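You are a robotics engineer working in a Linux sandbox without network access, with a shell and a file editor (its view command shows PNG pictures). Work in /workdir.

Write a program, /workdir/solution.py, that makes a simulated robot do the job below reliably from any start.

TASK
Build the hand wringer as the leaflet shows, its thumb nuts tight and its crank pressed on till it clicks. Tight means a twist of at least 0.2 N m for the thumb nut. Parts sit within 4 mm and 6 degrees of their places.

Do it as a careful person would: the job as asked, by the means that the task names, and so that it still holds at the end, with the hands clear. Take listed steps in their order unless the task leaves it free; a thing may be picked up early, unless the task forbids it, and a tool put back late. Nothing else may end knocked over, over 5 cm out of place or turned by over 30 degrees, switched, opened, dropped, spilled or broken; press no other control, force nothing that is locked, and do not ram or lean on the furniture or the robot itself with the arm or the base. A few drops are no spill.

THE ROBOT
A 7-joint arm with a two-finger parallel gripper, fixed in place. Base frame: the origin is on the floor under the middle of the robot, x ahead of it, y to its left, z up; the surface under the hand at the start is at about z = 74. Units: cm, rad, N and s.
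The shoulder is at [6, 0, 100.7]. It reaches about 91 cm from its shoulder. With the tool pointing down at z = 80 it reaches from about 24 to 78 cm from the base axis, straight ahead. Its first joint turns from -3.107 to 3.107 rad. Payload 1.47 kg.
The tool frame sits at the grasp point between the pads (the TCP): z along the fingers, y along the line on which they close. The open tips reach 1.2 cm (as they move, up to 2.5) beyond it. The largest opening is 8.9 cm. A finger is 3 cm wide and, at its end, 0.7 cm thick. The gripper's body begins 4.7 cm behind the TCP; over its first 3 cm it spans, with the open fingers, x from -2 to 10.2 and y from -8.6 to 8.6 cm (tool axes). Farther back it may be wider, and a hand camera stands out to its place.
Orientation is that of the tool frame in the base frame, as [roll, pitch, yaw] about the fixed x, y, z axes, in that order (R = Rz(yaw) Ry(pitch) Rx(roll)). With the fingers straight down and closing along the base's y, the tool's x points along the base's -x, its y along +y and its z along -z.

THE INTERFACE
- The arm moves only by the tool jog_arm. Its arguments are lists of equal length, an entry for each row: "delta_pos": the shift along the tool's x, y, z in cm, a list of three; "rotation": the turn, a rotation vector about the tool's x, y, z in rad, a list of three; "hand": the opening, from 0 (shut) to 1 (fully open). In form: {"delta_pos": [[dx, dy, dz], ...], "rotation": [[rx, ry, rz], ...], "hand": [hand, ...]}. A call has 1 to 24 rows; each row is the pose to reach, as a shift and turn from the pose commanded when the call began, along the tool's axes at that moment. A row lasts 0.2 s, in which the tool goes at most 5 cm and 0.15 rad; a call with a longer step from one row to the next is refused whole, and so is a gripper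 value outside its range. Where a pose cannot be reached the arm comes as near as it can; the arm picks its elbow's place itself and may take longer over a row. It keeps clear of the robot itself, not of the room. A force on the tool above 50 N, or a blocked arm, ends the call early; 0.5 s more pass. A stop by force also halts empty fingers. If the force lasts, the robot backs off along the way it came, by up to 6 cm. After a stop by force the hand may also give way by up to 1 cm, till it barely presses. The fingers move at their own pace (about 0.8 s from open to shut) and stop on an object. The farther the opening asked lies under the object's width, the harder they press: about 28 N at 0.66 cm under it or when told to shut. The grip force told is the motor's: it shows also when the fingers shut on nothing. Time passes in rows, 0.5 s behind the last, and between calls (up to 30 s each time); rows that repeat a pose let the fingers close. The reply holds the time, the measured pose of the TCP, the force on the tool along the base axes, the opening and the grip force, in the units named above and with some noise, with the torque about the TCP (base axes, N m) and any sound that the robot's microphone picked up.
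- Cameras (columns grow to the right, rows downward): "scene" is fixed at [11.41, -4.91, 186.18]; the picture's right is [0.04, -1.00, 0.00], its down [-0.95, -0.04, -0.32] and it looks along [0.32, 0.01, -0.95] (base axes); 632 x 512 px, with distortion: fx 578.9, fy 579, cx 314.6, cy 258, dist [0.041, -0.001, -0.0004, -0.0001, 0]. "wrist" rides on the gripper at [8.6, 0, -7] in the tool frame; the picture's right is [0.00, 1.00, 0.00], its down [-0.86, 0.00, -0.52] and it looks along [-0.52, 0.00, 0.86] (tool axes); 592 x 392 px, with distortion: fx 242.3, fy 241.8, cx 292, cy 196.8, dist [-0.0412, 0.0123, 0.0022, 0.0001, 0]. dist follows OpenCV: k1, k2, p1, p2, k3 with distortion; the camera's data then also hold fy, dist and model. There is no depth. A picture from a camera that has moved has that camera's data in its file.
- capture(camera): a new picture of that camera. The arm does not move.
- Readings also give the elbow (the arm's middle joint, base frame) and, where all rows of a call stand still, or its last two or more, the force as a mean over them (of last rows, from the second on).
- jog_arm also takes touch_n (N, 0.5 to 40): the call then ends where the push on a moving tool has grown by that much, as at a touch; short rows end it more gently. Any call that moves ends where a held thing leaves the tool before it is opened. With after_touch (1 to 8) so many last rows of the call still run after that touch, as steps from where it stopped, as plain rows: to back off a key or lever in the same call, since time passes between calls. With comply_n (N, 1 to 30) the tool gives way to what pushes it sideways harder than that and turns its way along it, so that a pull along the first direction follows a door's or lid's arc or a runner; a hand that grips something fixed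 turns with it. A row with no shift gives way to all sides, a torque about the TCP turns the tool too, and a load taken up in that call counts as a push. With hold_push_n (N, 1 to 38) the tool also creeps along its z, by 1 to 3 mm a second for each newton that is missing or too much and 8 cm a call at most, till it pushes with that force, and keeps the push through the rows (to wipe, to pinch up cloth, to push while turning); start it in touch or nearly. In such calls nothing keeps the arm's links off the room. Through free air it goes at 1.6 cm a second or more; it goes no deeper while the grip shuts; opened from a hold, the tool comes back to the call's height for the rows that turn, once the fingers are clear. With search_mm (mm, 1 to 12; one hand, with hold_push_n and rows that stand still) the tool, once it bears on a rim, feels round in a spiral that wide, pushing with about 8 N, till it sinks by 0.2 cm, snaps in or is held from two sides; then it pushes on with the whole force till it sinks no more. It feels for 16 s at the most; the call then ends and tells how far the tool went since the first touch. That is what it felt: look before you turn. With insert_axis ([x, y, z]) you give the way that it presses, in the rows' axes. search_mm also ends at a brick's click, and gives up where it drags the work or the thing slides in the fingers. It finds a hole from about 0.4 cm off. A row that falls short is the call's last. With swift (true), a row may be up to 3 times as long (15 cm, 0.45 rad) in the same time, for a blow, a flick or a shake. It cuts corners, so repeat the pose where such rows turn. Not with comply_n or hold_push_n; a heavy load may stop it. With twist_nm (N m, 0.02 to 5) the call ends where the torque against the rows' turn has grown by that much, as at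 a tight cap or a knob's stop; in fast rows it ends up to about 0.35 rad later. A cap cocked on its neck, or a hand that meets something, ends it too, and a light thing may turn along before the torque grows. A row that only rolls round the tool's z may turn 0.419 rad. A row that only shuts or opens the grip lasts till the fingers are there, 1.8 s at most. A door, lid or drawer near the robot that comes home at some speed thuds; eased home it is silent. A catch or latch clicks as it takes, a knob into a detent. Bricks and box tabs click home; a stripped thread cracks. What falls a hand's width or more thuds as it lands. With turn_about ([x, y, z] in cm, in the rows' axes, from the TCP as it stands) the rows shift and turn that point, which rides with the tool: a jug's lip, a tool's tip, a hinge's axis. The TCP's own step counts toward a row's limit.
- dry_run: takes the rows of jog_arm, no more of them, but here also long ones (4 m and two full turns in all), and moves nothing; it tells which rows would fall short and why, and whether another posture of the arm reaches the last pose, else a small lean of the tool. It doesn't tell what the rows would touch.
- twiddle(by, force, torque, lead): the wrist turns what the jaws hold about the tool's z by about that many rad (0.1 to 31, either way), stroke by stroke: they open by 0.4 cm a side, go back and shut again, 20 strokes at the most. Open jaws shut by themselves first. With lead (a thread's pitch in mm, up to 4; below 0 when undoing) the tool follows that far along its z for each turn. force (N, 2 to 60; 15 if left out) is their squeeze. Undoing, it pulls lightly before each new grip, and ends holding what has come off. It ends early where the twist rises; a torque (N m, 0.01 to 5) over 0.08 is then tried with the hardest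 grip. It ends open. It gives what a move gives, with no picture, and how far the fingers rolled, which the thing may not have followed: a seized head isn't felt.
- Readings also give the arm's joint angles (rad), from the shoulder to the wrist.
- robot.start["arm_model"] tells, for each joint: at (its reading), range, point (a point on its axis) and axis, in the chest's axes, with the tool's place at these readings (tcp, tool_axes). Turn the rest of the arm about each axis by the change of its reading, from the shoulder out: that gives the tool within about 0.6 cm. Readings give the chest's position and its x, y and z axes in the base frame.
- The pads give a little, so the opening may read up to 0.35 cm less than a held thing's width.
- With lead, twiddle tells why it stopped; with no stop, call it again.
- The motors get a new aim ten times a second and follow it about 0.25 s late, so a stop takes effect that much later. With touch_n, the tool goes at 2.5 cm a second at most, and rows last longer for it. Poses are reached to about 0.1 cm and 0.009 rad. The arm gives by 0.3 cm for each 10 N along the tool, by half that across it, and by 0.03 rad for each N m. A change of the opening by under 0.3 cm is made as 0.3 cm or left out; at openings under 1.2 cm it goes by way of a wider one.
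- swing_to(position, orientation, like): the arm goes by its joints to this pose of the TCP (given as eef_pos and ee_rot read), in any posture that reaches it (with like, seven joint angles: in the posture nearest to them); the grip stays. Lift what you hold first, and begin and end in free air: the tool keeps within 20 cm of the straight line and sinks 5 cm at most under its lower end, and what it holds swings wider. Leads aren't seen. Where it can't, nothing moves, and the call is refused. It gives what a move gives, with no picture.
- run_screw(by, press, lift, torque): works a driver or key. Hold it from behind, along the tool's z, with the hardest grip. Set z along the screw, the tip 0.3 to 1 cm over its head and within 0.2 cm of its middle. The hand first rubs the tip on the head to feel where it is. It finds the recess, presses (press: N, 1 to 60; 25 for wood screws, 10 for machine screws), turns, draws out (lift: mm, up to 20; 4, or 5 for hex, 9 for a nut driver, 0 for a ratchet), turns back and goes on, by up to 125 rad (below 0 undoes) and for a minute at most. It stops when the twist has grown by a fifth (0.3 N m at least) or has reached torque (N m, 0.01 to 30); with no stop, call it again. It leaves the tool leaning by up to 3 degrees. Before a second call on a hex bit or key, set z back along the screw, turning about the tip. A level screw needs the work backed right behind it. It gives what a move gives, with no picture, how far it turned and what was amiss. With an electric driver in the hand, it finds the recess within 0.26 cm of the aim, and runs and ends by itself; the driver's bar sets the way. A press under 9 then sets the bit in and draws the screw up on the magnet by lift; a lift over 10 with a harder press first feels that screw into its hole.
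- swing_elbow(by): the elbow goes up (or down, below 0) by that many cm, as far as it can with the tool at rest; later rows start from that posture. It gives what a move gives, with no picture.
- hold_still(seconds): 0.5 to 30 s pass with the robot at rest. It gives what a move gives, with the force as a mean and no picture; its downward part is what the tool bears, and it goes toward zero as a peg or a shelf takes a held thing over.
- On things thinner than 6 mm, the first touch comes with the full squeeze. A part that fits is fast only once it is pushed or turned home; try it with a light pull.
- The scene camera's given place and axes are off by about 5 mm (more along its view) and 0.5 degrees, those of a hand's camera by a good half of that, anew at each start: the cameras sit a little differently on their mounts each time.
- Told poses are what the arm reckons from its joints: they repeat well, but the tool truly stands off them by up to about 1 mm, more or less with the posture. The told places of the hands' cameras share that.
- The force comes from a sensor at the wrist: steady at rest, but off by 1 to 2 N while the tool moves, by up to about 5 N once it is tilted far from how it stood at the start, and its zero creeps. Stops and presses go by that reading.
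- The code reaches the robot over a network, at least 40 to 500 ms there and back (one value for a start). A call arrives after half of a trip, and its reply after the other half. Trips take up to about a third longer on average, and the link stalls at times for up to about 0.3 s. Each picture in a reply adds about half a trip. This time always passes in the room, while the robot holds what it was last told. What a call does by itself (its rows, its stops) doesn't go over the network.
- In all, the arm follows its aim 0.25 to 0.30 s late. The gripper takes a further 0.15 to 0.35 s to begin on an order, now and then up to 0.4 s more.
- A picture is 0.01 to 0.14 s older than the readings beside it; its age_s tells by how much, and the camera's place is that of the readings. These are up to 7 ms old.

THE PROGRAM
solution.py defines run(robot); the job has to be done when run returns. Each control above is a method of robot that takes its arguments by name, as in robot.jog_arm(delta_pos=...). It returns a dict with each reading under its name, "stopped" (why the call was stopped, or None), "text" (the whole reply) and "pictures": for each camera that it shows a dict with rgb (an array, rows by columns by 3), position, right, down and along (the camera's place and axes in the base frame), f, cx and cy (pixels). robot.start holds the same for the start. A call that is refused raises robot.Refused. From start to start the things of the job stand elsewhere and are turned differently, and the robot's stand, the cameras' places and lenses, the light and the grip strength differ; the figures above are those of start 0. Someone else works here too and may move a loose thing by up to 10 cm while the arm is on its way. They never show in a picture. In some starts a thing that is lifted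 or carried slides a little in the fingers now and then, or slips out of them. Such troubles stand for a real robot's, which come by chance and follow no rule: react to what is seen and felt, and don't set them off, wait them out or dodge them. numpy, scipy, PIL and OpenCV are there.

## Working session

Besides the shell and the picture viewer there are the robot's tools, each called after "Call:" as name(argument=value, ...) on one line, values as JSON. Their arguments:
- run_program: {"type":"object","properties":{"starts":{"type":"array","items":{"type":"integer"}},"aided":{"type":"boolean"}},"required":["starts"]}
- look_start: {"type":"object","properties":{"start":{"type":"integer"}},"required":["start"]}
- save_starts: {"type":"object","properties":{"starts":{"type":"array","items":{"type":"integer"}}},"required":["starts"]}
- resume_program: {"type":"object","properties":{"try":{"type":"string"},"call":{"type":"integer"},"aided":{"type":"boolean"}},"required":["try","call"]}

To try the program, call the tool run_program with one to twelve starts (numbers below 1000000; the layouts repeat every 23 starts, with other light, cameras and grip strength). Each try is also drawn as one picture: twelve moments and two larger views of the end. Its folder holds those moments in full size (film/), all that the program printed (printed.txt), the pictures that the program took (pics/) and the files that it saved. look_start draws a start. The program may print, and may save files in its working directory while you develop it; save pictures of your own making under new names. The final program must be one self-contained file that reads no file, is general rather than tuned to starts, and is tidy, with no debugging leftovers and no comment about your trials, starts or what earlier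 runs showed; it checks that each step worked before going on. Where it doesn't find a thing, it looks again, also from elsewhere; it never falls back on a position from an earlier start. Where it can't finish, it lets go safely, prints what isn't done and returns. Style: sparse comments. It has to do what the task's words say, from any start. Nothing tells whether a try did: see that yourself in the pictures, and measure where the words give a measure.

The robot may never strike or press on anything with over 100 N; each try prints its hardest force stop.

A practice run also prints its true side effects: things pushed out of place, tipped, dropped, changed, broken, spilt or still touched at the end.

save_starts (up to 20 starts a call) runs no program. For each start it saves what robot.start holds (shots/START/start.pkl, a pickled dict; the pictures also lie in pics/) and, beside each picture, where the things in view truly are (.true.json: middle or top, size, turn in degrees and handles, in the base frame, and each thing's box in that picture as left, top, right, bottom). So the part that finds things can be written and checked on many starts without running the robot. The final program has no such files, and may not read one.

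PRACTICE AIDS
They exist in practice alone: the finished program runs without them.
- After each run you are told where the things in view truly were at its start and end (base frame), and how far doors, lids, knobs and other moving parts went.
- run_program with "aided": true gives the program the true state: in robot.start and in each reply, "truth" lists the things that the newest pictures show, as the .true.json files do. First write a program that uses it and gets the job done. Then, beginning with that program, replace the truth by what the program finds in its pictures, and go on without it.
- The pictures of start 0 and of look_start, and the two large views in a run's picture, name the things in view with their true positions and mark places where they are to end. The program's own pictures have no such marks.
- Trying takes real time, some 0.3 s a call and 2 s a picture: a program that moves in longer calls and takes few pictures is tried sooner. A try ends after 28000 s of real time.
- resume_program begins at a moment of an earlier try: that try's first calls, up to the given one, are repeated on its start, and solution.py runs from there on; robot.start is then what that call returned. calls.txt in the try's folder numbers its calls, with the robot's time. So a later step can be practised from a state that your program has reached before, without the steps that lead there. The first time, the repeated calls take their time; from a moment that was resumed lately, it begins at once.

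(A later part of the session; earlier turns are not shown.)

View /workdir/tmp/sheet0.png

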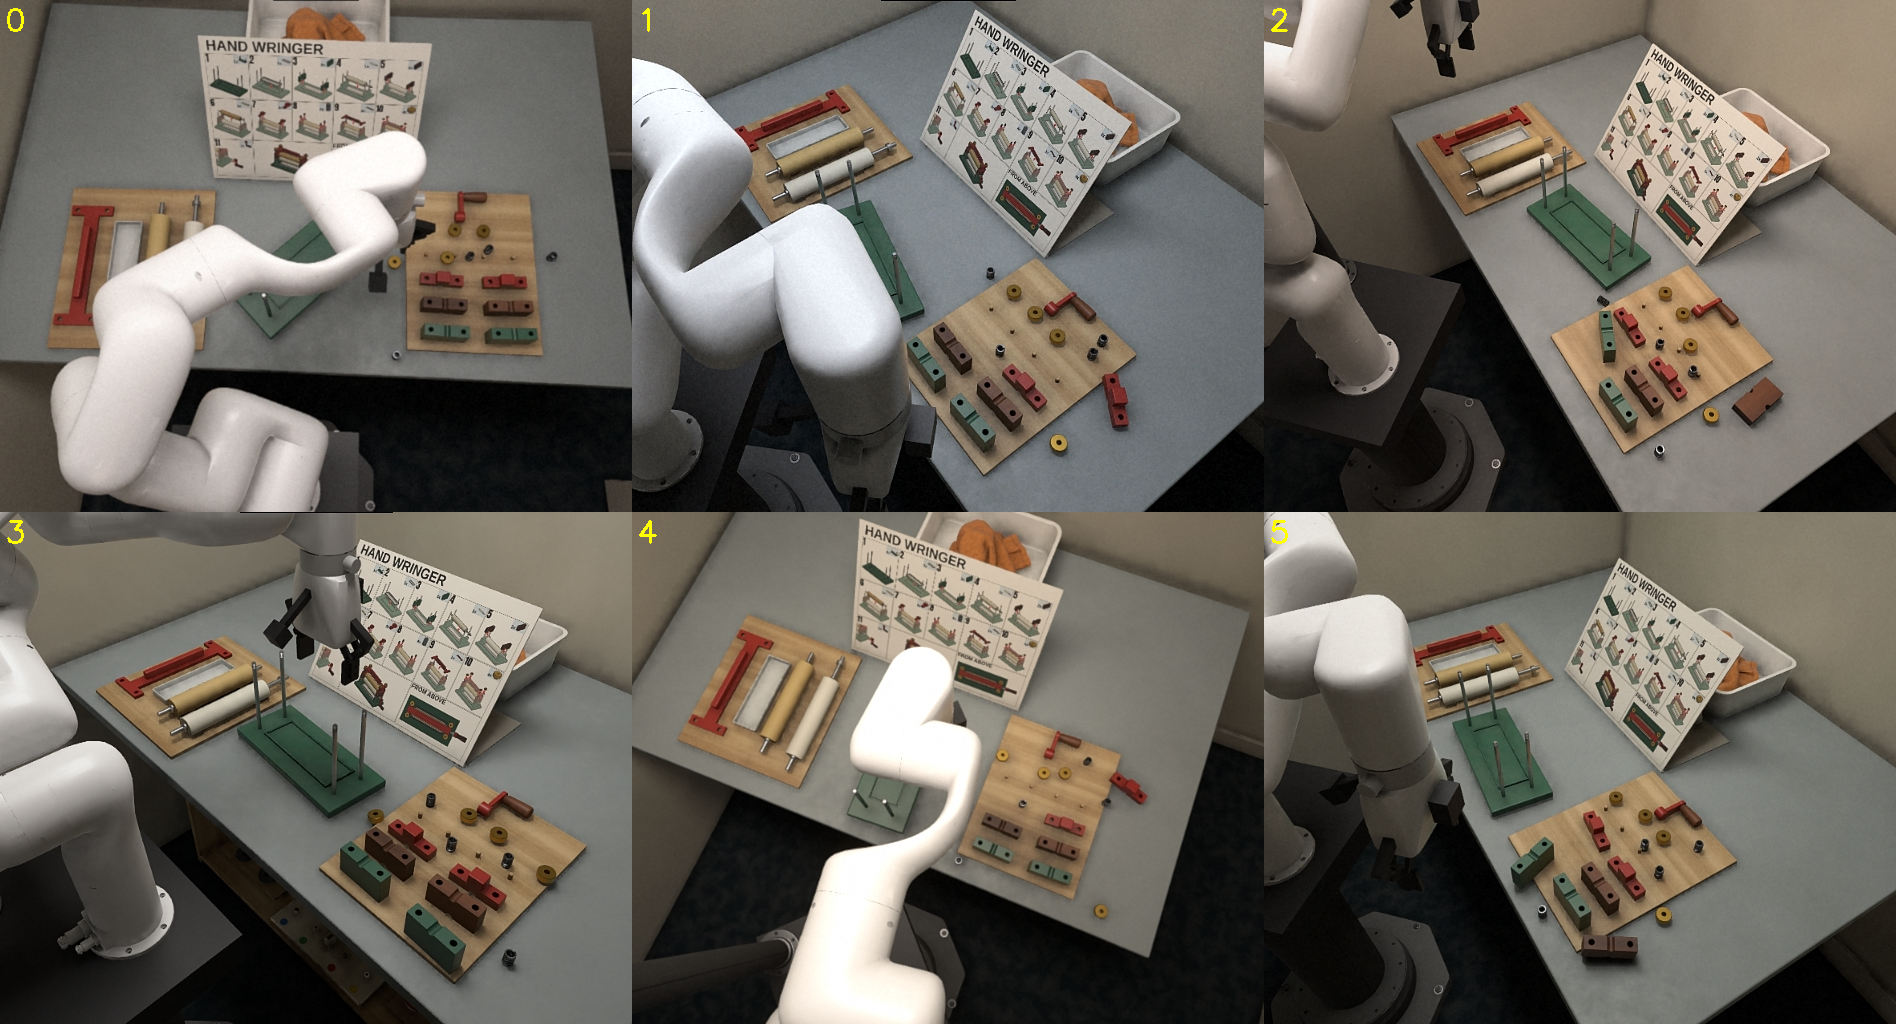

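View /workdir/tmp/sheet1.png

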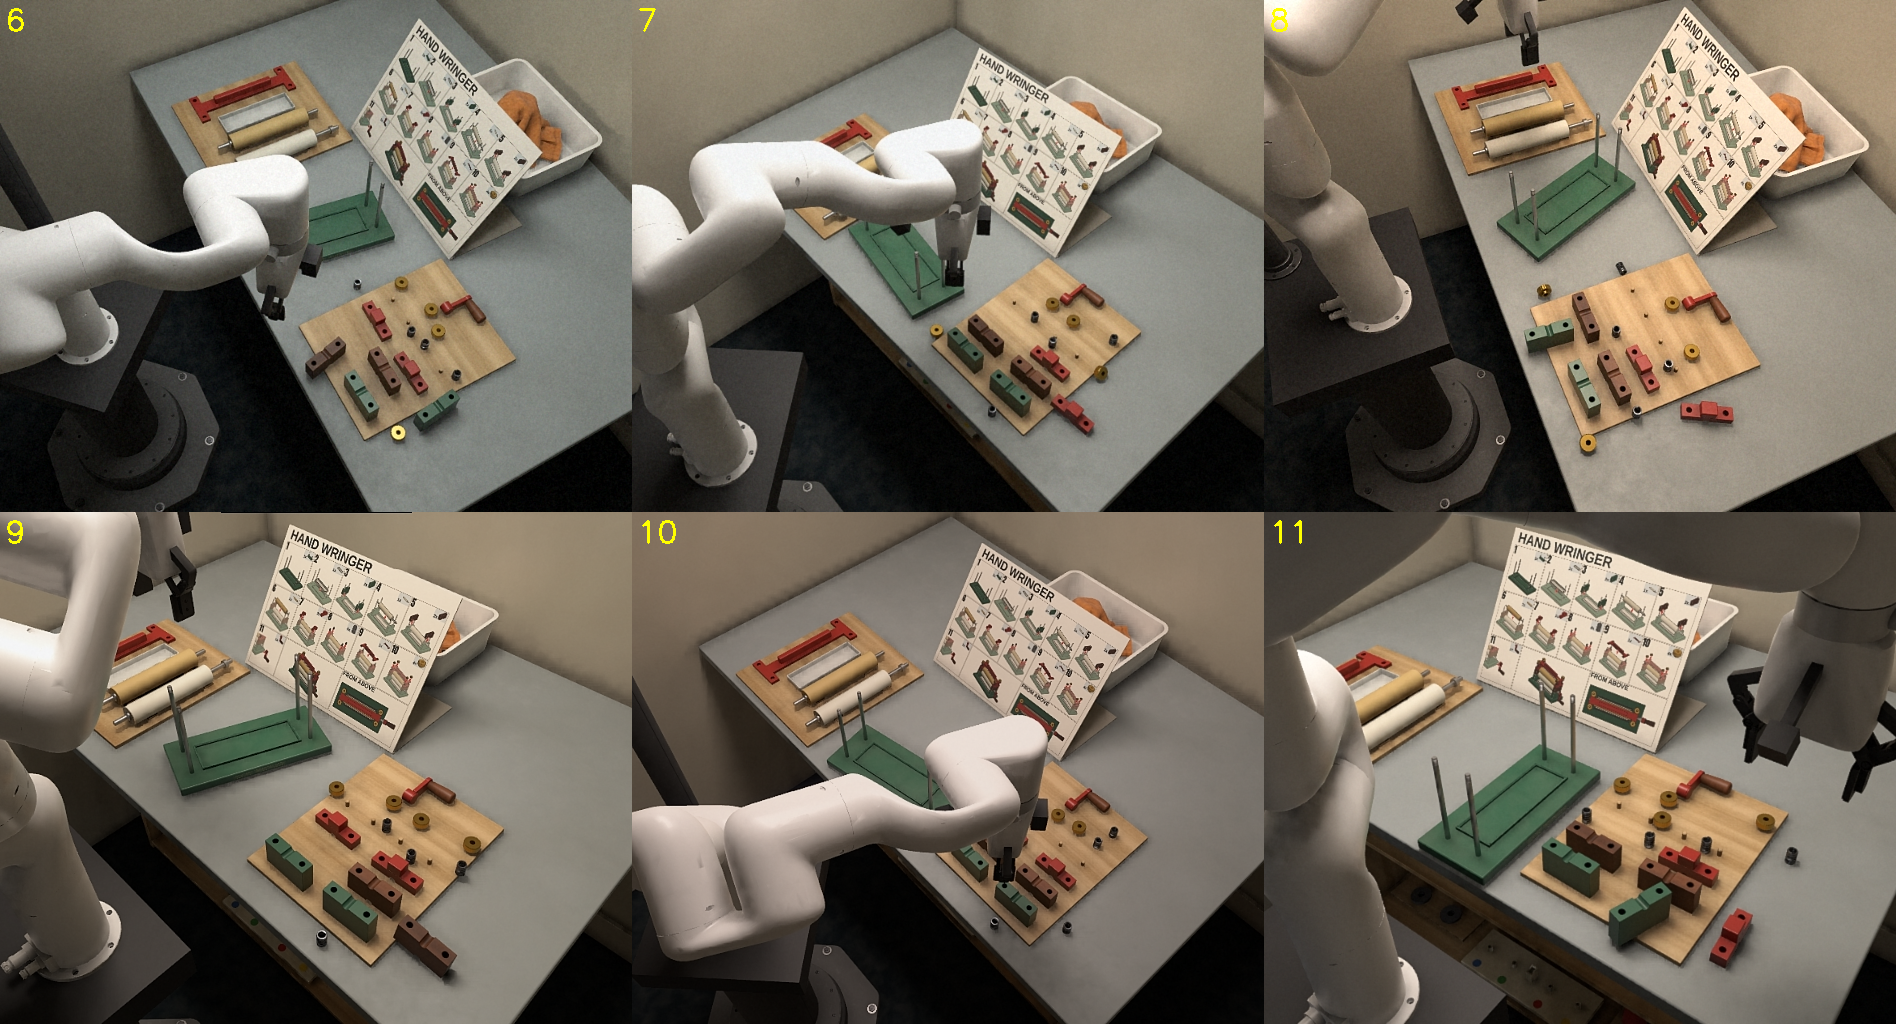

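View /workdir/tmp/sheet2.png

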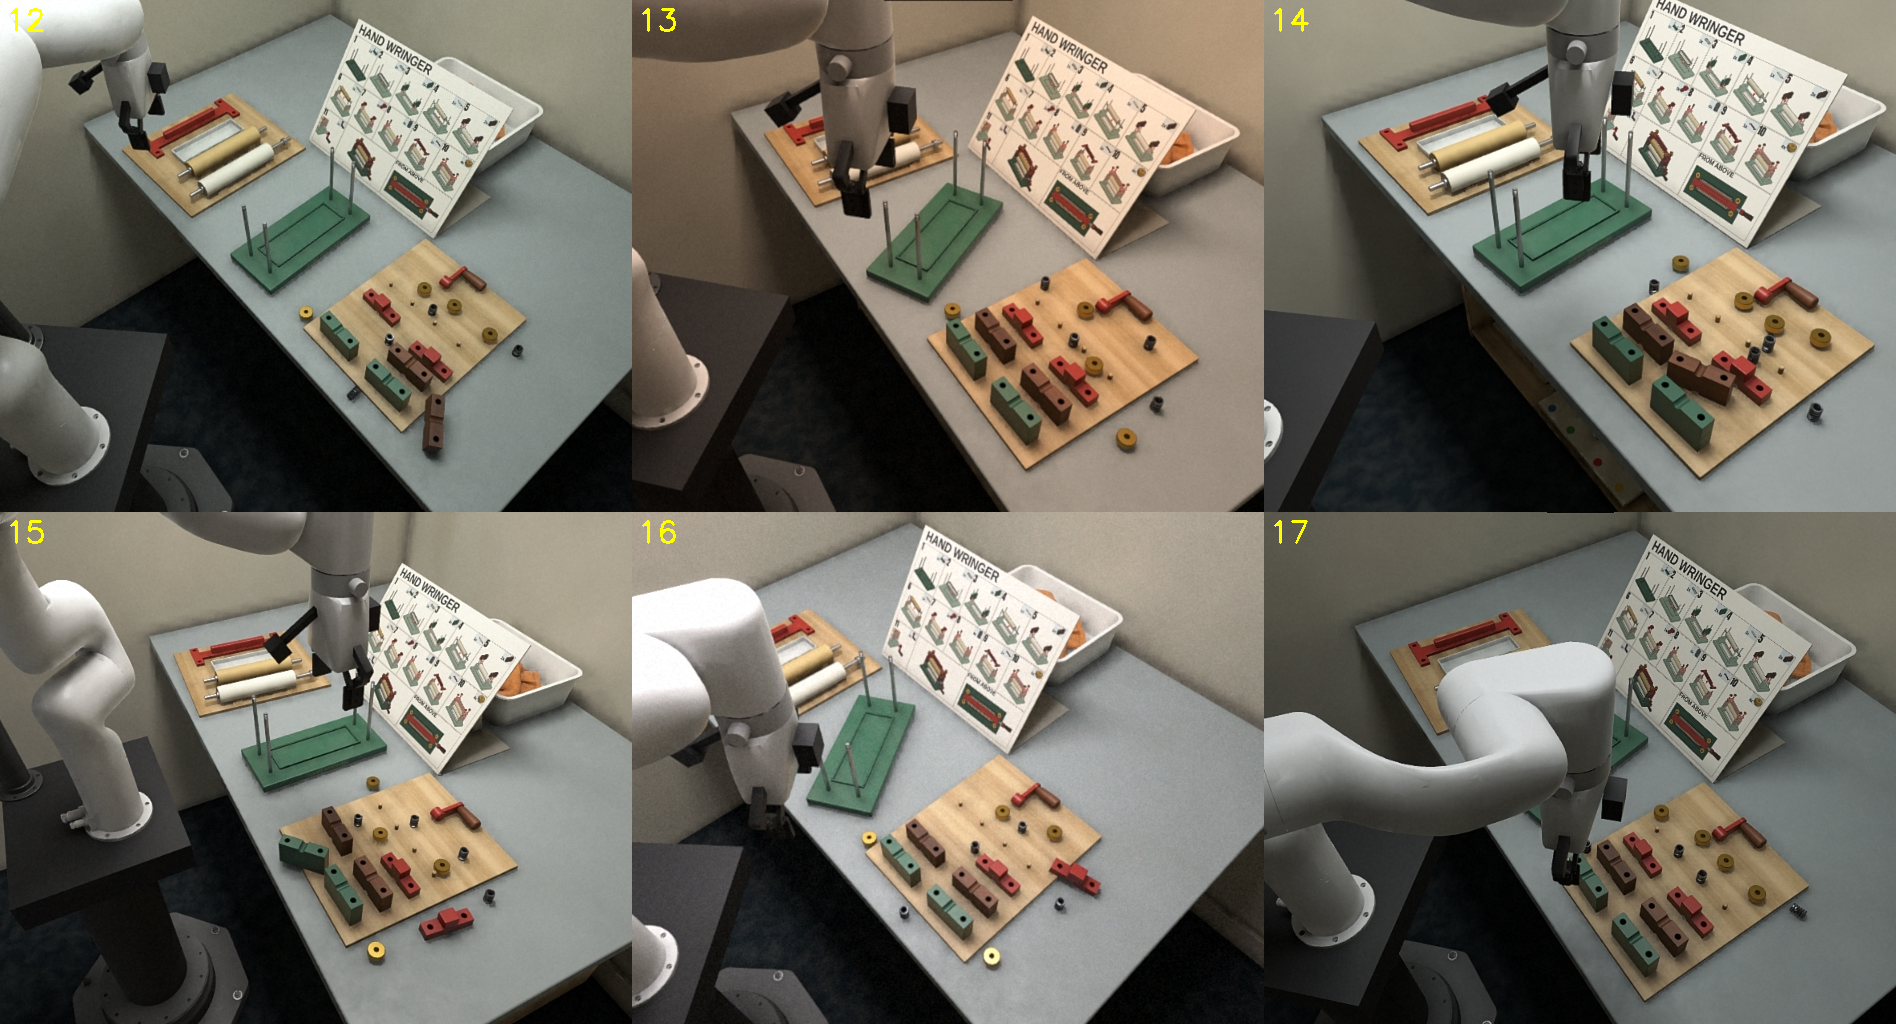

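View /workdir/tmp/sheet3.png

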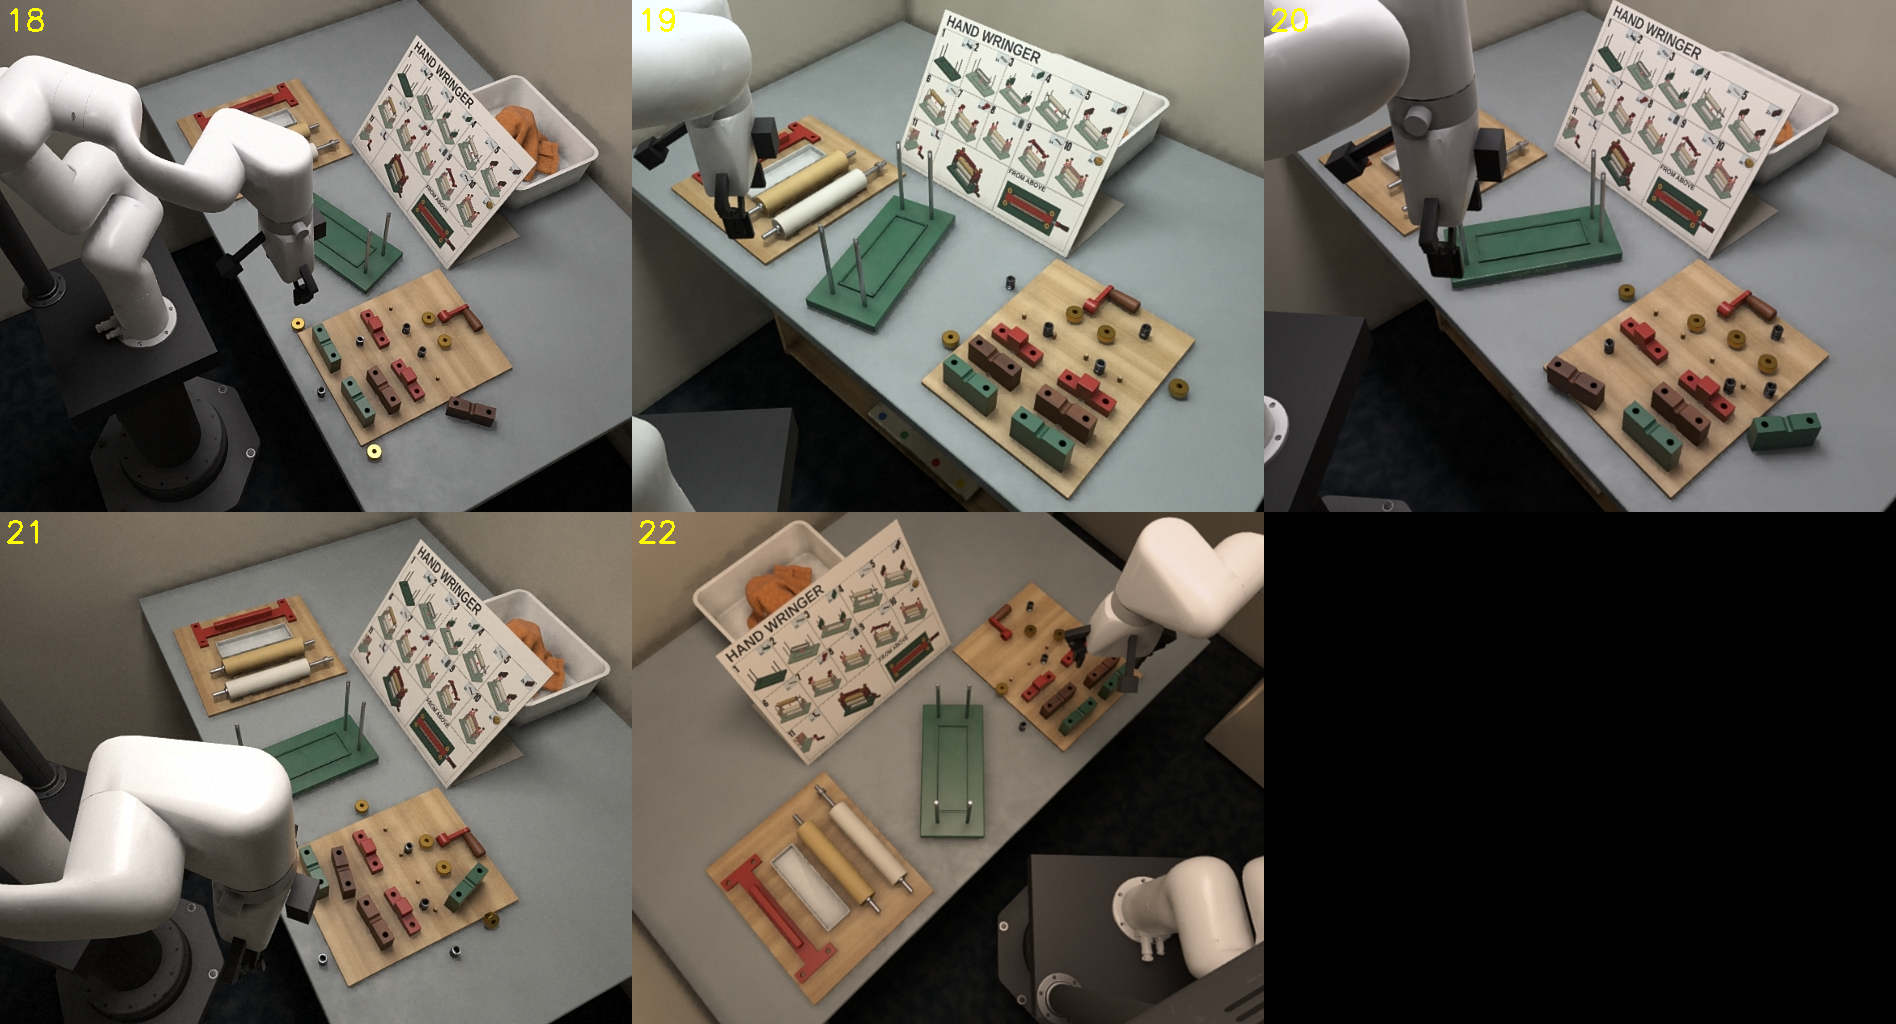

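```bash
cd /workdir && cat > tmp/lst.py <<'E'
import json,numpy as np
for s in range(23):
    T={}
    for c in ('scene','wrist'):
        for t in json.load(open(f'shots/{s}/pics/000_{c}.true.json'))['things']:
            T[(t['name'],tuple(t['centre']))]=t
    T=list(T.values())
    bed=[t for t in T if t['name']=='wringer bed']
    br=[t for t in T if t['name'] in('drip pan',)]
    cnt={}
    for t in T: cnt[t['name']]=cnt.get(t['name'],0)+1
    print(s,'bed',[(b['centre'],b['yaw']) for b in bed],'pan',[(b['centre'],b['yaw']) for b in br], 'maxr %.1f minr %.1f'%(max(np.hypot(t['centre'][0]-6,t['centre'][1]) for t in T),min(np.hypot(t['centre'][0]-6,t['centre'][1]) for t in T)), len(T))
    for t in T:
        if t['tilt']!=0 and 'roller' not in t['name'] or (t['name']=='hand crank' and s<3) or ('crank' in t['name'] and s<3): print('     ',t['name'],t['centre'],t['size'],t['yaw'],t['tilt'],t['foot_top_z'],{k:v for k,v in t.items() if k not in('name','centre','size','yaw','tilt','foot_top_z','box')})
E
python3 tmp/lst.py
```

```text
0 bed [([47.5, -1.4, 82.5], 135.0)] pan [([46.8, 34.7, 75.7], 1.0)] maxr 69.0 minr 31.7 16
1 bed [([29.7, 38.8, 82.5], 122.0)] pan [([9.6, 70.7, 75.7], 42.0)] maxr 76.6 minr 43.3 16
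      pressure block [76.6, 17.6, 76.3] [2.2, 8.2, 3.6] -167.0 7 [74.0, 78.5] {}
2 bed [([38.9, 41.0, 82.5], -37.0)] pan [([9.1, 63.9, 75.7], 47.0)] maxr 72.6 minr 45.8 16
      wooden block [77.8, 10.6, 75.1] [2.2, 8.2, 4.1] 137.0 90 [74.0, 76.2] {}
      pressure spring [46.5, 24.5, 74.7] [1.4, 1.4, 2.4] -116.0 90 [73.7, 75.7] {}
3 bed [([48.2, 8.2, 82.5], -95.0)] pan [([47.0, 42.8, 75.7], -1.0)] maxr 65.3 minr 34.6 16
      thumb nut [46.1, -11.1, 75.0] [2.6, 2.6, 1.6] -151.0 14 [73.8, 76.2] {}
4 bed [([26.9, 44.4, 82.5], 48.0)] pan [([4.6, 71.8, 75.7], 45.0)] maxr 77.7 minr 31.5 16
      pressure block [71.1, 19.4, 76.3] [2.2, 8.2, 3.6] 28.0 7 [74.0, 78.6] {}
5 bed [([36.5, 33.2, 82.5], -51.0)] pan [([15.6, 64.1, 75.7], 44.0)] maxr 77.1 minr 45.1 16
      wooden block [68.5, -2.9, 76.5] [2.2, 8.2, 4.1] 103.0 10 [74.0, 79.1] {}
6 bed [([43.3, 36.6, 82.5], -143.0)] pan [([18.7, 64.7, 75.7], 45.0)] maxr 72.2 minr 47.3 16
7 bed [([34.1, 46.0, 82.5], 126.0)] pan [([15.2, 75.3, 75.7], 45.0)] maxr 81.1 minr 45.9 16
      pressure block [69.1, 10.7, 76.3] [2.2, 8.2, 3.6] 51.0 7 [74.0, 78.6] {}
8 bed [([48.1, 8.8, 82.5], -158.0)] pan [([47.5, 42.5, 75.7], 0.0)] maxr 65.3 minr 31.4 16
      pressure spring [51.8, -10.3, 74.7] [1.4, 1.4, 2.4] 90.0 90 [74.0, 75.4] {}
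      thumb nut [35.8, -9.9, 75.3] [2.6, 2.6, 1.6] 177.0 90 [73.5, 77.1] {}
9 bed [([49.0, 12.0, 82.5], 158.0)] pan [([49.0, 47.5, 75.7], 0.0)] maxr 70.2 minr 32.1 16
      wooden block [38.6, -36.9, 76.5] [2.2, 8.2, 4.1] 1.0 7 [74.0, 79.0] {}
10 bed [([29.0, 31.9, 82.5], -34.0)] pan [([8.4, 63.2, 75.7], 45.0)] maxr 70.3 minr 39.3 16
11 bed [([41.7, 7.1, 82.5], 0.0)] pan [([48.1, 51.8, 75.7], 1.0)] maxr 73.0 minr 30.3 16
12 bed [([39.4, 46.8, 82.5], -132.0)] pan [([13.4, 74.7, 75.7], 47.0)] maxr 80.2 minr 45.6 16
      wooden block [65.1, 7.7, 76.6] [2.2, 8.2, 4.1] -5.0 9 [74.0, 79.1] {}
      pressure spring [51.9, 12.5, 74.7] [1.4, 1.4, 2.4] 140.0 90 [74.0, 75.4] {}
13 bed [([38.3, 40.7, 82.5], -107.0)] pan [([12.4, 68.7, 75.7], 44.0)] maxr 74.4 minr 45.2 16
14 bed [([40.8, 45.1, 82.5], -130.0)] pan [([15.9, 70.8, 75.7], 45.0)] maxr 76.5 minr 49.8 16
15 bed [([47.5, -0.4, 82.5], 0.0)] pan [([46.8, 38.9, 75.7], -4.0)] maxr 68.6 minr 37.5 16
16 bed [([34.9, 44.3, 82.5], 79.0)] pan [([11.0, 70.1, 75.7], 46.0)] maxr 75.7 minr 40.5 16
      pressure block [74.8, 18.0, 76.4] [2.2, 8.2, 3.6] -118.0 8 [74.0, 78.8] {}
17 bed [([37.1, 37.9, 82.5], 56.0)] pan [([9.6, 63.6, 75.7], 42.0)] maxr 74.1 minr 40.8 16
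      pressure spring [78.6, 14.8, 74.7] [1.4, 1.4, 2.4] -121.0 90 [73.7, 75.7] {}
18 bed [([49.5, 0.4, 82.5], 111.0)] pan [([49.0, 37.5, 75.7], 0.0)] maxr 66.4 minr 31.1 16
19 bed [([29.1, 49.9, 82.5], -119.0)] pan [([8.7, 73.8, 75.7], 45.0)] maxr 79.6 minr 41.9 16
20 bed [([40.5, 38.9, 82.5], 18.0)] pan [([16.3, 63.7, 75.7], 48.0)] maxr 77.2 minr 45.6 16
21 bed [([38.1, 38.1, 82.5], -134.0)] pan [([14.9, 67.2, 75.7], 43.0)] maxr 73.2 minr 45.2 16
22 bed [([33.7, 37.7, 82.5], -179.0)] pan [([9.0, 64.9, 75.7], 44.0)] maxr 70.6 minr 40.8 16
```

```bash
cd /workdir && cat > solution.py <<'E'
import numpy as np, cv2, time, pickle, os
from scipy.spatial.transform import Rotation as Rot

def R_of(r): return Rot.from_euler('xyz', r['ee_rot']).as_matrix()
def down(yaw, tilt=0.0):
    # camera looks towards `yaw`
    return Rot.from_euler('z', yaw).as_matrix() @ Rot.from_euler('y', -tilt).as_matrix() @ np.diag([-1., 1, -1])

class A:
    def __init__(s, robot):
        s.r = robot; s.last = robot.start; s.hand = 1.0; s.n = 0
    def go(s, p, R, hand=None, **kw):
        if hand is not None: s.hand = hand
        for _ in range(5):
            p0 = np.array(s.last['eef_pos']); R0 = R_of(s.last)
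            d = R0.T @ (np.array(p) - p0); w = Rot.from_matrix(R0.T @ R).as_rotvec()
            n = int(max(np.linalg.norm(d) / 3, np.linalg.norm(w) / 0.12)) + 1
            m = min(n, 24)
            t=time.time()
            s.last = s.r.jog_arm(delta_pos=[list(d * (i + 1) / n) for i in range(m)], rotation=[list(w * (i + 1) / n) for i in range(m)], hand=[s.hand] * m, **kw)
            print('jog', m, time.time()-t, list(s.last['pictures']), s.last['text'])
            if m == n: break
    def cap(s, name, cam='wrist'):
        r = s.r.capture(camera=cam)
        print('cap', r['text'], list(r.keys()))
        pickle.dump(r, open(f'{name}.pkl', 'wb'))

def run(robot):
    a = A(robot)
    print([m for m in dir(robot) if not m.startswith('_')])
    a.go([48, -3, 104], down(0))
    a.cap('a')
    a.go([58, -3, 100], down(0, 0.3), hand=1)
    a.cap('b')
    print(robot.dry_run(delta_pos=[[0,0,-5],[0,0,-50]], rotation=[[0,0,0]]*2, hand=[1,1]))
    a.go([62, 5, 100], down(0, 0.3), hand=1)
    a.cap('c')
    a.go([62, -11, 100], down(0, 0.3), hand=1)
    a.cap('d')
E
python3 - <<'E'
import json,numpy as np
c=json.load(open('/workdir/start0/pics/000_scene.json'))
def ray(u,v): return np.array(c['along'])+np.array(c['right'])*(u-c['cx'])/c['f']+np.array(c['down'])*(v-c['cy'])/c['f']
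P=np.array(c['position'])
for uv in [(215,178),(415,182)]:
    d=ray(*uv);print(P+d*(74-P[2])/d[2])
for z in (95,100,105):
  for uv in [(198,36),(432,43)]:
    d=ray(*uv);print(P+d*(z-P[2])/d[2])
E
```

```text
[67.01597569 18.73302028 74.        ]
[ 67.77425142 -24.2028818   74.        ]
[86.55455135 20.44011847 95.        ]
[ 86.71259723 -24.3044004   95.        ]
[ 82.43388063  19.05000449 100.        ]
[ 82.58325981 -23.24087767 100.        ]
[ 78.3132099   17.65989052 105.        ]
[ 78.45392239 -22.17735495 105.        ]
```

Call:
run_program(starts=[0], aided=true)

```text
start 0: the program ran to its end; ended at 8 s after 9 calls; force stops 0; side effects: none; picture: runs/004_start0/film.png
truly, at the start (base frame, cm): wringer bed middle [47.5, -1.4, 82.5], turned 135.0 degrees; drip pan middle [46.8, 34.7, 75.7], turned 1.0 degrees; pedestal block middle [35.0, -28.8, 77.4], turned -2.0 degrees; wooden block middle [40.5, -28.8, 76.9], turned -2.0 degrees; pressure block middle [46.0, -28.8, 76.7], turned -2.0 degrees; pedestal block middle [35.0, -41.2, 77.4], turned 2.0 degrees; wooden block middle [40.5, -41.2, 76.9], turned 2.0 degrees; pressure block middle [46.0, -41.2, 76.7], turned 2.0 degrees; drive roller middle [47.3, 21.1, 76.9], turned -89.0 degrees; idle roller middle [47.0, 28.1, 76.9], turned -89.0 degrees; wringer bridge middle [46.6, 42.7, 76.2], turned 1.0 degrees; pressure spring middle [30.7, -19.9, 75.2], turned 59.0 degrees; pressure spring middle [52.8, -38.4, 76.1], turned -160.0 degrees; pressure spring middle [51.2, -34.6, 76.1], turned 170.0 degrees; pressure spring middle [52.1, -51.3, 75.2], turned -67.0 degrees; thumb nut middle [49.6, -19.6, 74.8], turned -103.0 degrees
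truly, at the end (base frame, cm): wringer bed middle [47.5, -1.4, 82.5], turned 135.0 degrees; drip pan middle [46.8, 34.7, 75.7], turned 1.0 degrees; pedestal block middle [35.0, -28.8, 77.4], turned -2.0 degrees; wooden block middle [40.5, -28.8, 76.9], turned -2.0 degrees; pressure block middle [46.0, -28.8, 76.7], turned -2.0 degrees; pedestal block middle [35.0, -41.2, 77.4], turned 2.0 degrees; wooden block middle [40.5, -41.2, 76.9], turned 2.0 degrees; pressure block middle [46.0, -41.2, 76.7], turned 2.0 degrees; drive roller middle [47.3, 21.1, 76.9], turned -89.0 degrees; idle roller middle [47.0, 28.1, 76.9], turned -89.0 degrees; wringer bridge middle [46.6, 42.7, 76.2], turned 1.0 degrees; pressure spring middle [30.7, -19.9, 75.2], turned 59.0 degrees; pressure spring middle [52.8, -38.4, 76.1], turned -160.0 degrees; pressure spring middle [51.2, -34.6, 76.1], turned 170.0 degrees; pressure spring middle [52.1, -51.3, 75.2], turned -67.0 degrees; thumb nut middle [49.6, -19.6, 74.8], turned -103.0 degrees
'centre': [35.0, -41.2, 77.4], 'size': [2.2, 8.2, 5.0], 'yaw': 2.0, 'tilt': 0, 'foot_top_z': [74.9, 79.9]}, {'name': 'wooden block', 'centre': [40.5, -41.2, 76.9], 'size': [2.2, 8.2, 4.1], 'yaw': 2.0, 'tilt': 0, 'foot_top_z': [74.9, 79.0]}, {'name': 'pressure block', 'centre': [46.0, -41.2, 76.7], 'size': [2.2, 8.2, 3.6], 'yaw': 2.0, 'tilt': 0, 'foot_top_z': [74.9, 78.5]}, {'name': 'drive roller', 'centre': [47.3, 21.1, 76.9], 'size': [4.0, 4.0, 29.3], 'yaw': -89.0, 'tilt': 90, 'foot_top_z': [74.8, 79.0]}, {'name': 'idle roller', 'centre': [47.0, 28.1, 76.9], 'size': [4.0, 4.0, 26.0], 'yaw': -89.0, 'tilt': 90, 'foot_top_z': [74.8, 79.0]}, {'name': 'wringer bridge', 'centre': [46.6, 42.7, 76.2], 'size': [25.2, 8.4, 2.6], 'yaw': 1.0, 'tilt': 0, 'foot_top_z':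 [74.9, 77.5]}, {'name': 'pressure spring', 'centre': [30.7, -19.9, 75.2], 'size': [1.4, 1.4, 2.4], 'yaw': 59.0, 'tilt': 0, 'foot_top_z': [74.0, 76.4]}, {'name': 'pressure spring', 'centre': [52.8, -38.4, 76.1], 'size': [1.4, 1.4, 2.4], 'yaw': -160.0, 'tilt': 0, 'foot_top_z': [74.9, 77.3]}, {'name': 'pressure spring', 'centre': [51.2, -34.6, 76.1], 'size': [1.4, 1.4, 2.4], 'yaw': 170.0, 'tilt': 0, 'foot_top_z': [74.9, 77.3]}, {'name': 'pressure spring', 'centre': [52.1, -51.3, 75.2], 'size': [1.4, 1.4, 2.4], 'yaw': -67.0, 'tilt': 0, 'foot_top_z': [74.0, 76.4]}, {'name': 'thumb nut', 'centre': [49.6, -19.6, 74.8], 'size': [2.6, 2.6, 1.6], 'yaw': -103.0, 'tilt': 0, 'foot_top_z': [74.0, 75.6]}], 'pictures': {}}
jog 4 0.9514472484588623 [] time: 5.1
eef_pos: [62.07, 5.01, 99.99]
ee_rot: [-3.138, 0.3, -3.138]
ft_force: [-0.3, -0.5, 0.2]
moment: [0.05, -0.03, 0.02]
grip_width: 8.88
gripper_force: 0.1
joint angles: [-1.791, -0.977, 1.393, 1.861, 1.115, 1.297, 2.557]
elbow: [16.21, 22.1, 117.79]
joints allow a turn about the tool's z of: [0.524, -6.109]
chest position: [-0.02, 0.01, 100.7]
chest axes: [[1.0, 0.0, 0.0], [0.0, 1.0, 0.0], [0.0, 0.0, 1.0]]
cap taken ['stopped', 'text', 'taken', 'truth', 'pictures']
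jog 6 1.1848409175872803 [] time: 7.4
eef_pos: [61.95, -10.95, 99.93]
ee_rot: [3.136, 0.301, 3.136]
ft_force: [-0.2, -0.3, 0.1]
moment: [0.03, -0.02, 0.01]
grip_width: 8.88
gripper_force: 0.1
joint angles: [-2.128, -0.88, 1.459, 1.829, 1.107, 1.295, 2.278]
elbow: [22.21, 16.1, 119.8]
joints allow a turn about the tool's z of: [0.873, -5.76]
chest position: [-0.02, -0.0, 100.7]
chest axes: [[1.0, -0.0001, 0.0], [0.0001, 1.0, 0.0], [0.0, 0.0, 1.0]]
cap taken ['stopped', 'text', 'taken', 'truth', 'pictures']
```

```bash
cd /workdir && ls -R runs/004_start0 | head -50; cat runs/004_start0/calls.txt | cut -c1-200; grep -v "^cap\|truth" runs/004_start0/printed.txt | cut -c1-600 | head -40; grep -o "{'stopped'.\{0,900\}" runs/004_start0/printed.txt | head -2
```

```text
runs/004_start0:
a.pkl
b.pkl
c.pkl
calls.txt
d.pkl
film
film.png
pics
printed.txt
solution.py

runs/004_start0/film:
00_0s.png
01_0s.png
02_0s.png
03_5s.png
04_5s.png
05_5s.png
06_5s.png
07_5s.png
08_5s.png
09_8s.png
10_8s.png
11_8s.png

runs/004_start0/pics:
000_scene.json
000_scene.png
000_wrist.json
000_wrist.png
002_wrist.json
002_wrist.png
004_wrist.json
004_wrist.png
008_wrist.json
008_wrist.png
010_wrist.json
010_wrist.png
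1 1.6 s jog_arm
2 1.7 s capture
3 3.3 s jog_arm
4 3.4 s capture
5 3.6 s dry_run
6 5.1 s jog_arm
7 5.3 s capture
8 7.4 s jog_arm
9 7.5 s capture
['Refused', 'start']
jog 4 0.997795820236206 [] time: 1.6
eef_pos: [47.97, -2.97, 103.97]
ee_rot: [-3.142, 0.0, 3.142]
ft_force: [0.0, -0.4, 0.1]
moment: [0.05, 0.01, 0.0]
grip_width: 8.88
gripper_force: 0.1
joint angles: [-1.712, -0.909, 1.114, 1.976, 0.789, 1.649, 2.403]
elbow: [13.7, 20.79, 120.49]
joints allow a turn about the tool's z of: [0.873, -5.934]
chest position: [-0.02, 0.01, 100.7]
chest axes: [[1.0, 0.0001, 0.0], [-0.0001, 1.0, 0.0], [0.0, 0.0, 1.0]]
jog 4 0.9392549991607666 [] time: 3.3
eef_pos: [57.98, -3.08, 100.09]
ee_rot: [-3.14, 0.299, -3.14]
ft_force: [0.2, 0.0, 0.4]
moment: [-0.03, 0.03, 0.0]
grip_width: 8.88
gripper_force: 0.1
joint angles: [-1.796, -0.937, 1.297, 2.018, 1.098, 1.293, 2.363]
elbow: [16.0, 21.11, 119.22]
joints allow a turn about the tool's z of: [0.698, -5.934]
chest position: [-0.02, 0.01, 100.7]
chest axes: [[1.0, 0.0, 0.0], [0.0, 1.0, 0.0], [0.0, 0.0, 1.0]]
jog 4 0.9514472484588623 [] time: 5.1
eef_pos: [62.07, 5.01, 99.99]
ee_rot: [-3.138, 0.3, -3.138]
ft_force: [-0.3, -0.5, 0.2]
moment: [0.05, -0.03, 0.02]
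grip_width: 8.88
gripper_force: 0.1
joint angles: [-1.791, -0.977, 1.393, 1.861, 1.115, 1.297, 2.557]
elbow: [16.21, 22.1, 117.79]
joints allow a turn about the tool's z of: [0.524, -6.109]
chest position: [-0.02, 0.01, 100.7]
chest axes: [[1.0, 0.0, 0.0], [0.0, 1.0, 0.0], [0.0, 0.0, 1.0]]
jog 6 1.1848409175872803 [] time: 7.4
eef_pos: [61.95, -10.95, 99.93]
ee_rot: [3.136, 0.301, 3.136]
{'stopped': None, 'text': 'would fall short: row 2 (row 2: the arm is stretched; short by 9.5 cm and 0.0 rad; no clear posture reaches the last pose from here; it does with the tool turned by [0.0, -0.524, 0.0] rad about the base axes)', 'would fall short': 'row 2 (row 2: the arm is stretched; short by 9.5 cm and 0.0 rad; no clear posture reaches the last pose from here; it does with the tool turned by [0.0, -0.524, 0.0] rad about the base axes)', 'truth': [{'name': 'wringer bed', 'centre': [47.5, -1.4, 82.5], 'size': [29.0, 13.0, 17.1], 'yaw': 135.0, 'tilt': 0, 'foot_top_z': [74.0, 91.1]}, {'name': 'drip pan', 'centre': [46.8, 34.7, 75.7], 'size': [18.0, 5.6, 1.6], 'yaw': 1.0, 'tilt': 0, 'foot_top_z': [74.9, 76.5]}, {'name': 'pedestal block', 'centre': [35.0, -28.8, 77.4], 'size': [2.2, 8.2, 5.0], 'yaw': -2.0, 'tilt': 0, 'foot_top_z': [74.9, 79.9]}, {'name': 'wooden block', 'centre': [40.5, -28.8
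```

View /workdir/runs/004_start0/pics/004_wrist.png

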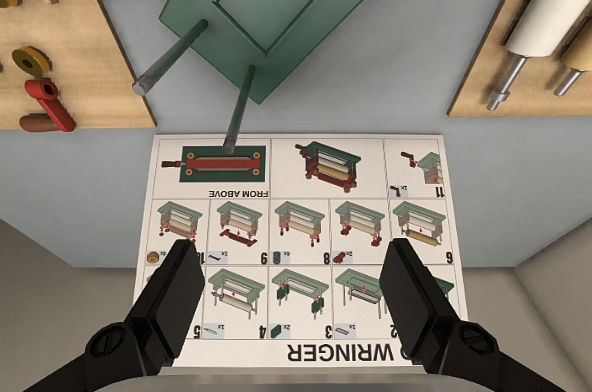

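View /workdir/runs/004_start0/film.png

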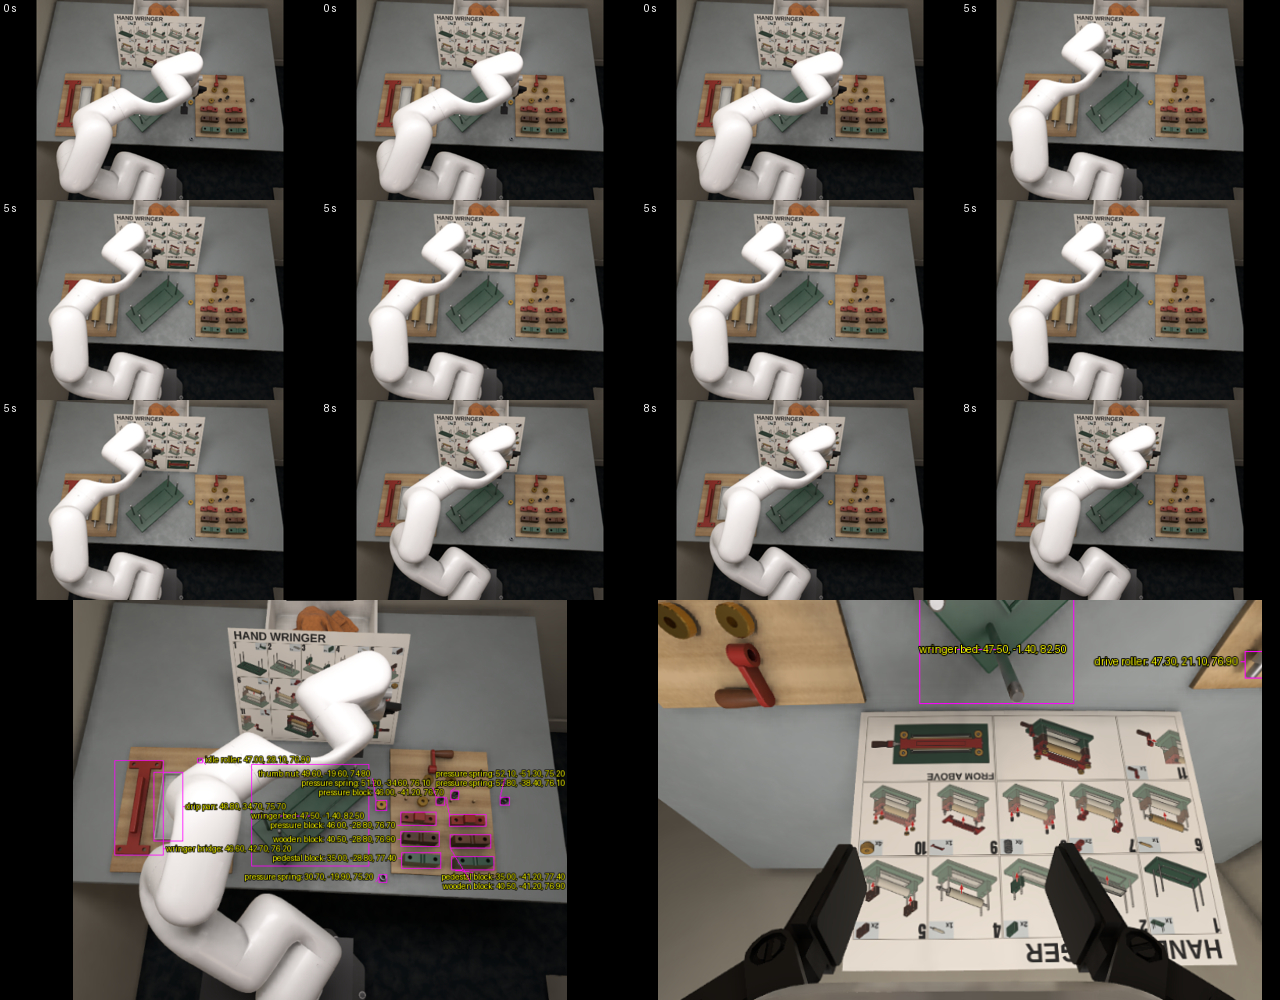

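```bash
cd /workdir && cat > tmp/cam.py <<'E'
import json,numpy as np,cv2,pickle
class Cam:
    def __init__(s,p):
        if isinstance(p,str):
            c=json.load(open(p.replace('.png','.json'))); s.img=cv2.imread(p)
        else:
            c=p; s.img=p['rgb'][:,:,::-1].copy()
        s.P=np.array(c['position'],float); M=np.array([c['right'],c['down'],c['along']],float)
        u,_,vt=np.linalg.svd(M); s.M=u@vt
        s.K=np.array([[c['f'],0,c['cx']],[0,c['fy'],c['cy']],[0,0,1.]]); s.d=np.array(c['dist'],float)
    def ray(s,uv):
        x=cv2.undistortPoints(np.array(uv,float).reshape(-1,1,2),s.K,s.d).reshape(-1,2)
        return np.c_[x,np.ones(len(x))]@s.M
    def onz(s,uv,z):
        r=s.ray(uv); return s.P+r*((z-s.P[2])/r[:,2:3])
    def proj(s,X):
        X=np.asarray(X,float); q=(X.reshape(-1,3)-s.P)@s.M.T
        x,y=q[:,0]/q[:,2],q[:,1]/q[:,2]; r2=x*x+y*y; k1,k2,p1,p2,k3=s.d
        f=1+k1*r2+k2*r2*r2+k3*r2**3
        u=x*f+2*p1*x*y+p2*(r2+2*x*x); v=y*f+p1*(r2+2*y*y)+2*p2*x*y
        return np.stack([u*s.K[0,0]+s.K[0,2],v*s.K[1,1]+s.K[1,2]],-1).reshape(X.shape[:-1]+(2,))
    def rect(s,o,ex,ey,w,h,ppc):
        a,b=np.meshgrid((np.arange(int(w*ppc))+.5)/ppc,(np.arange(int(h*ppc))+.5)/ppc)
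        X=np.array(o)+a[...,None]*np.array(ex)+b[...,None]*np.array(ey)
        uv=s.proj(X).astype(np.float32)
        return cv2.remap(s.img,uv[...,0],uv[...,1],cv2.INTER_CUBIC)
def tri(obs):
    A=np.zeros((3,3));b=np.zeros(3)
    for c,uv in obs:
        r=c.ray(uv)[0];r/=np.linalg.norm(r);Q=np.eye(3)-np.outer(r,r);A+=Q;b+=Q@c.P
    return np.linalg.solve(A,b)
E
cd tmp && python3 - <<'E'
from cam import *
w=Cam('../runs/004_start0/pics/004_wrist.png'); s=Cam('../shots/0/pics/000_scene.png'); w2=Cam('../runs/004_start0/pics/010_wrist.png')
print(tri([(w,(443,135)),(s,(215,178))]))
print(w.onz([(443,135),(155,135)],74))
print(tri([(w2,(568,364)),(s,(198,36))]))
print(tri([(w2,(181,363)),(s,(432,43))]))
E
```

```text
[66.89605362 18.44102435 74.836192  ]
[[ 67.80743791  19.05534847  74.        ]
 [ 68.01696544 -23.2881209   74.        ]]
[ 81.85316204  18.40931645 100.72574863]
[ 81.89647156 -22.88832129 100.45183551]
```

```bash
cd /workdir && cat > solution.py <<'E'
import numpy as np, cv2, time, pickle, os
from scipy.spatial.transform import Rotation as Rot

def R_of(r): return Rot.from_euler('xyz', r['ee_rot']).as_matrix()
def down(yaw, tilt=0.0):
    # camera looks towards `yaw`
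    return Rot.from_euler('z', yaw).as_matrix() @ Rot.from_euler('y', -tilt).as_matrix() @ np.diag([-1., 1, -1])

class A:
    def __init__(s, robot):
        s.r = robot; s.last = robot.start; s.hand = 1.0; s.n = 0
    def go(s, p, R, hand=None, **kw):
        if hand is not None: s.hand = hand
        for _ in range(5):
            p0 = np.array(s.last['eef_pos']); R0 = R_of(s.last)
            d = R0.T @ (np.array(p) - p0); w = Rot.from_matrix(R0.T @ R).as_rotvec()
            n = int(max(np.linalg.norm(d) / 3, np.linalg.norm(w) / 0.12)) + 1
            m = min(n, 24)
            s.last = s.r.jog_arm(delta_pos=[list(d * (i + 1) / n) for i in range(m)], rotation=[list(w * (i + 1) / n) for i in range(m)], hand=[s.hand] * m, **kw)
            print('jog', np.round(p,2), s.last['eef_pos'], s.last['joint angles'], s.last['stopped'])
            if m == n: break
    def cam(s, c, R):
        s.go(np.array(c) - R @ [8.6, 0, -7], R)
        s.r.capture(camera='wrist')

def run(robot):
    a = A(robot)
    a.go([48, -3, 104], down(0))
    R = down(0, 0.5)
    for y in (14, 2, -8, -17):
        a.cam([65.0, y, 103.5], R)
    for y in (-17, -8, 2, 14):
        a.cam([61.0, y, 96.5], R)
    a.cam([57, 16, 89], R)
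    a.go([55, 16, 104], down(0))
    R = down(0, -0.3)
    a.go([55, -32, 104], down(0))
    a.cam([54, -35, 92], R)
    a.cam([44, -35, 93], R)
    a.cam([34, -35, 94], R)
    a.cam([48, -35, 91], down(0))
    a.cam([60, -48, 90], down(1.2))
    a.go([50, -32, 104], down(0))
    a.go([50, 32, 104], down(0))
    a.cam([54, 24, 94], R)
    a.cam([54, 40, 94], R)
    a.cam([36, 40, 94], R)
    a.cam([36, 24, 94], R)
    a.cam([44, 32, 104], R)
    a.go([50, 32, 104], down(0))
    a.cam([40, 0, 112], R)
    robot.capture(camera='scene')
E
```

```text
(no output)
```

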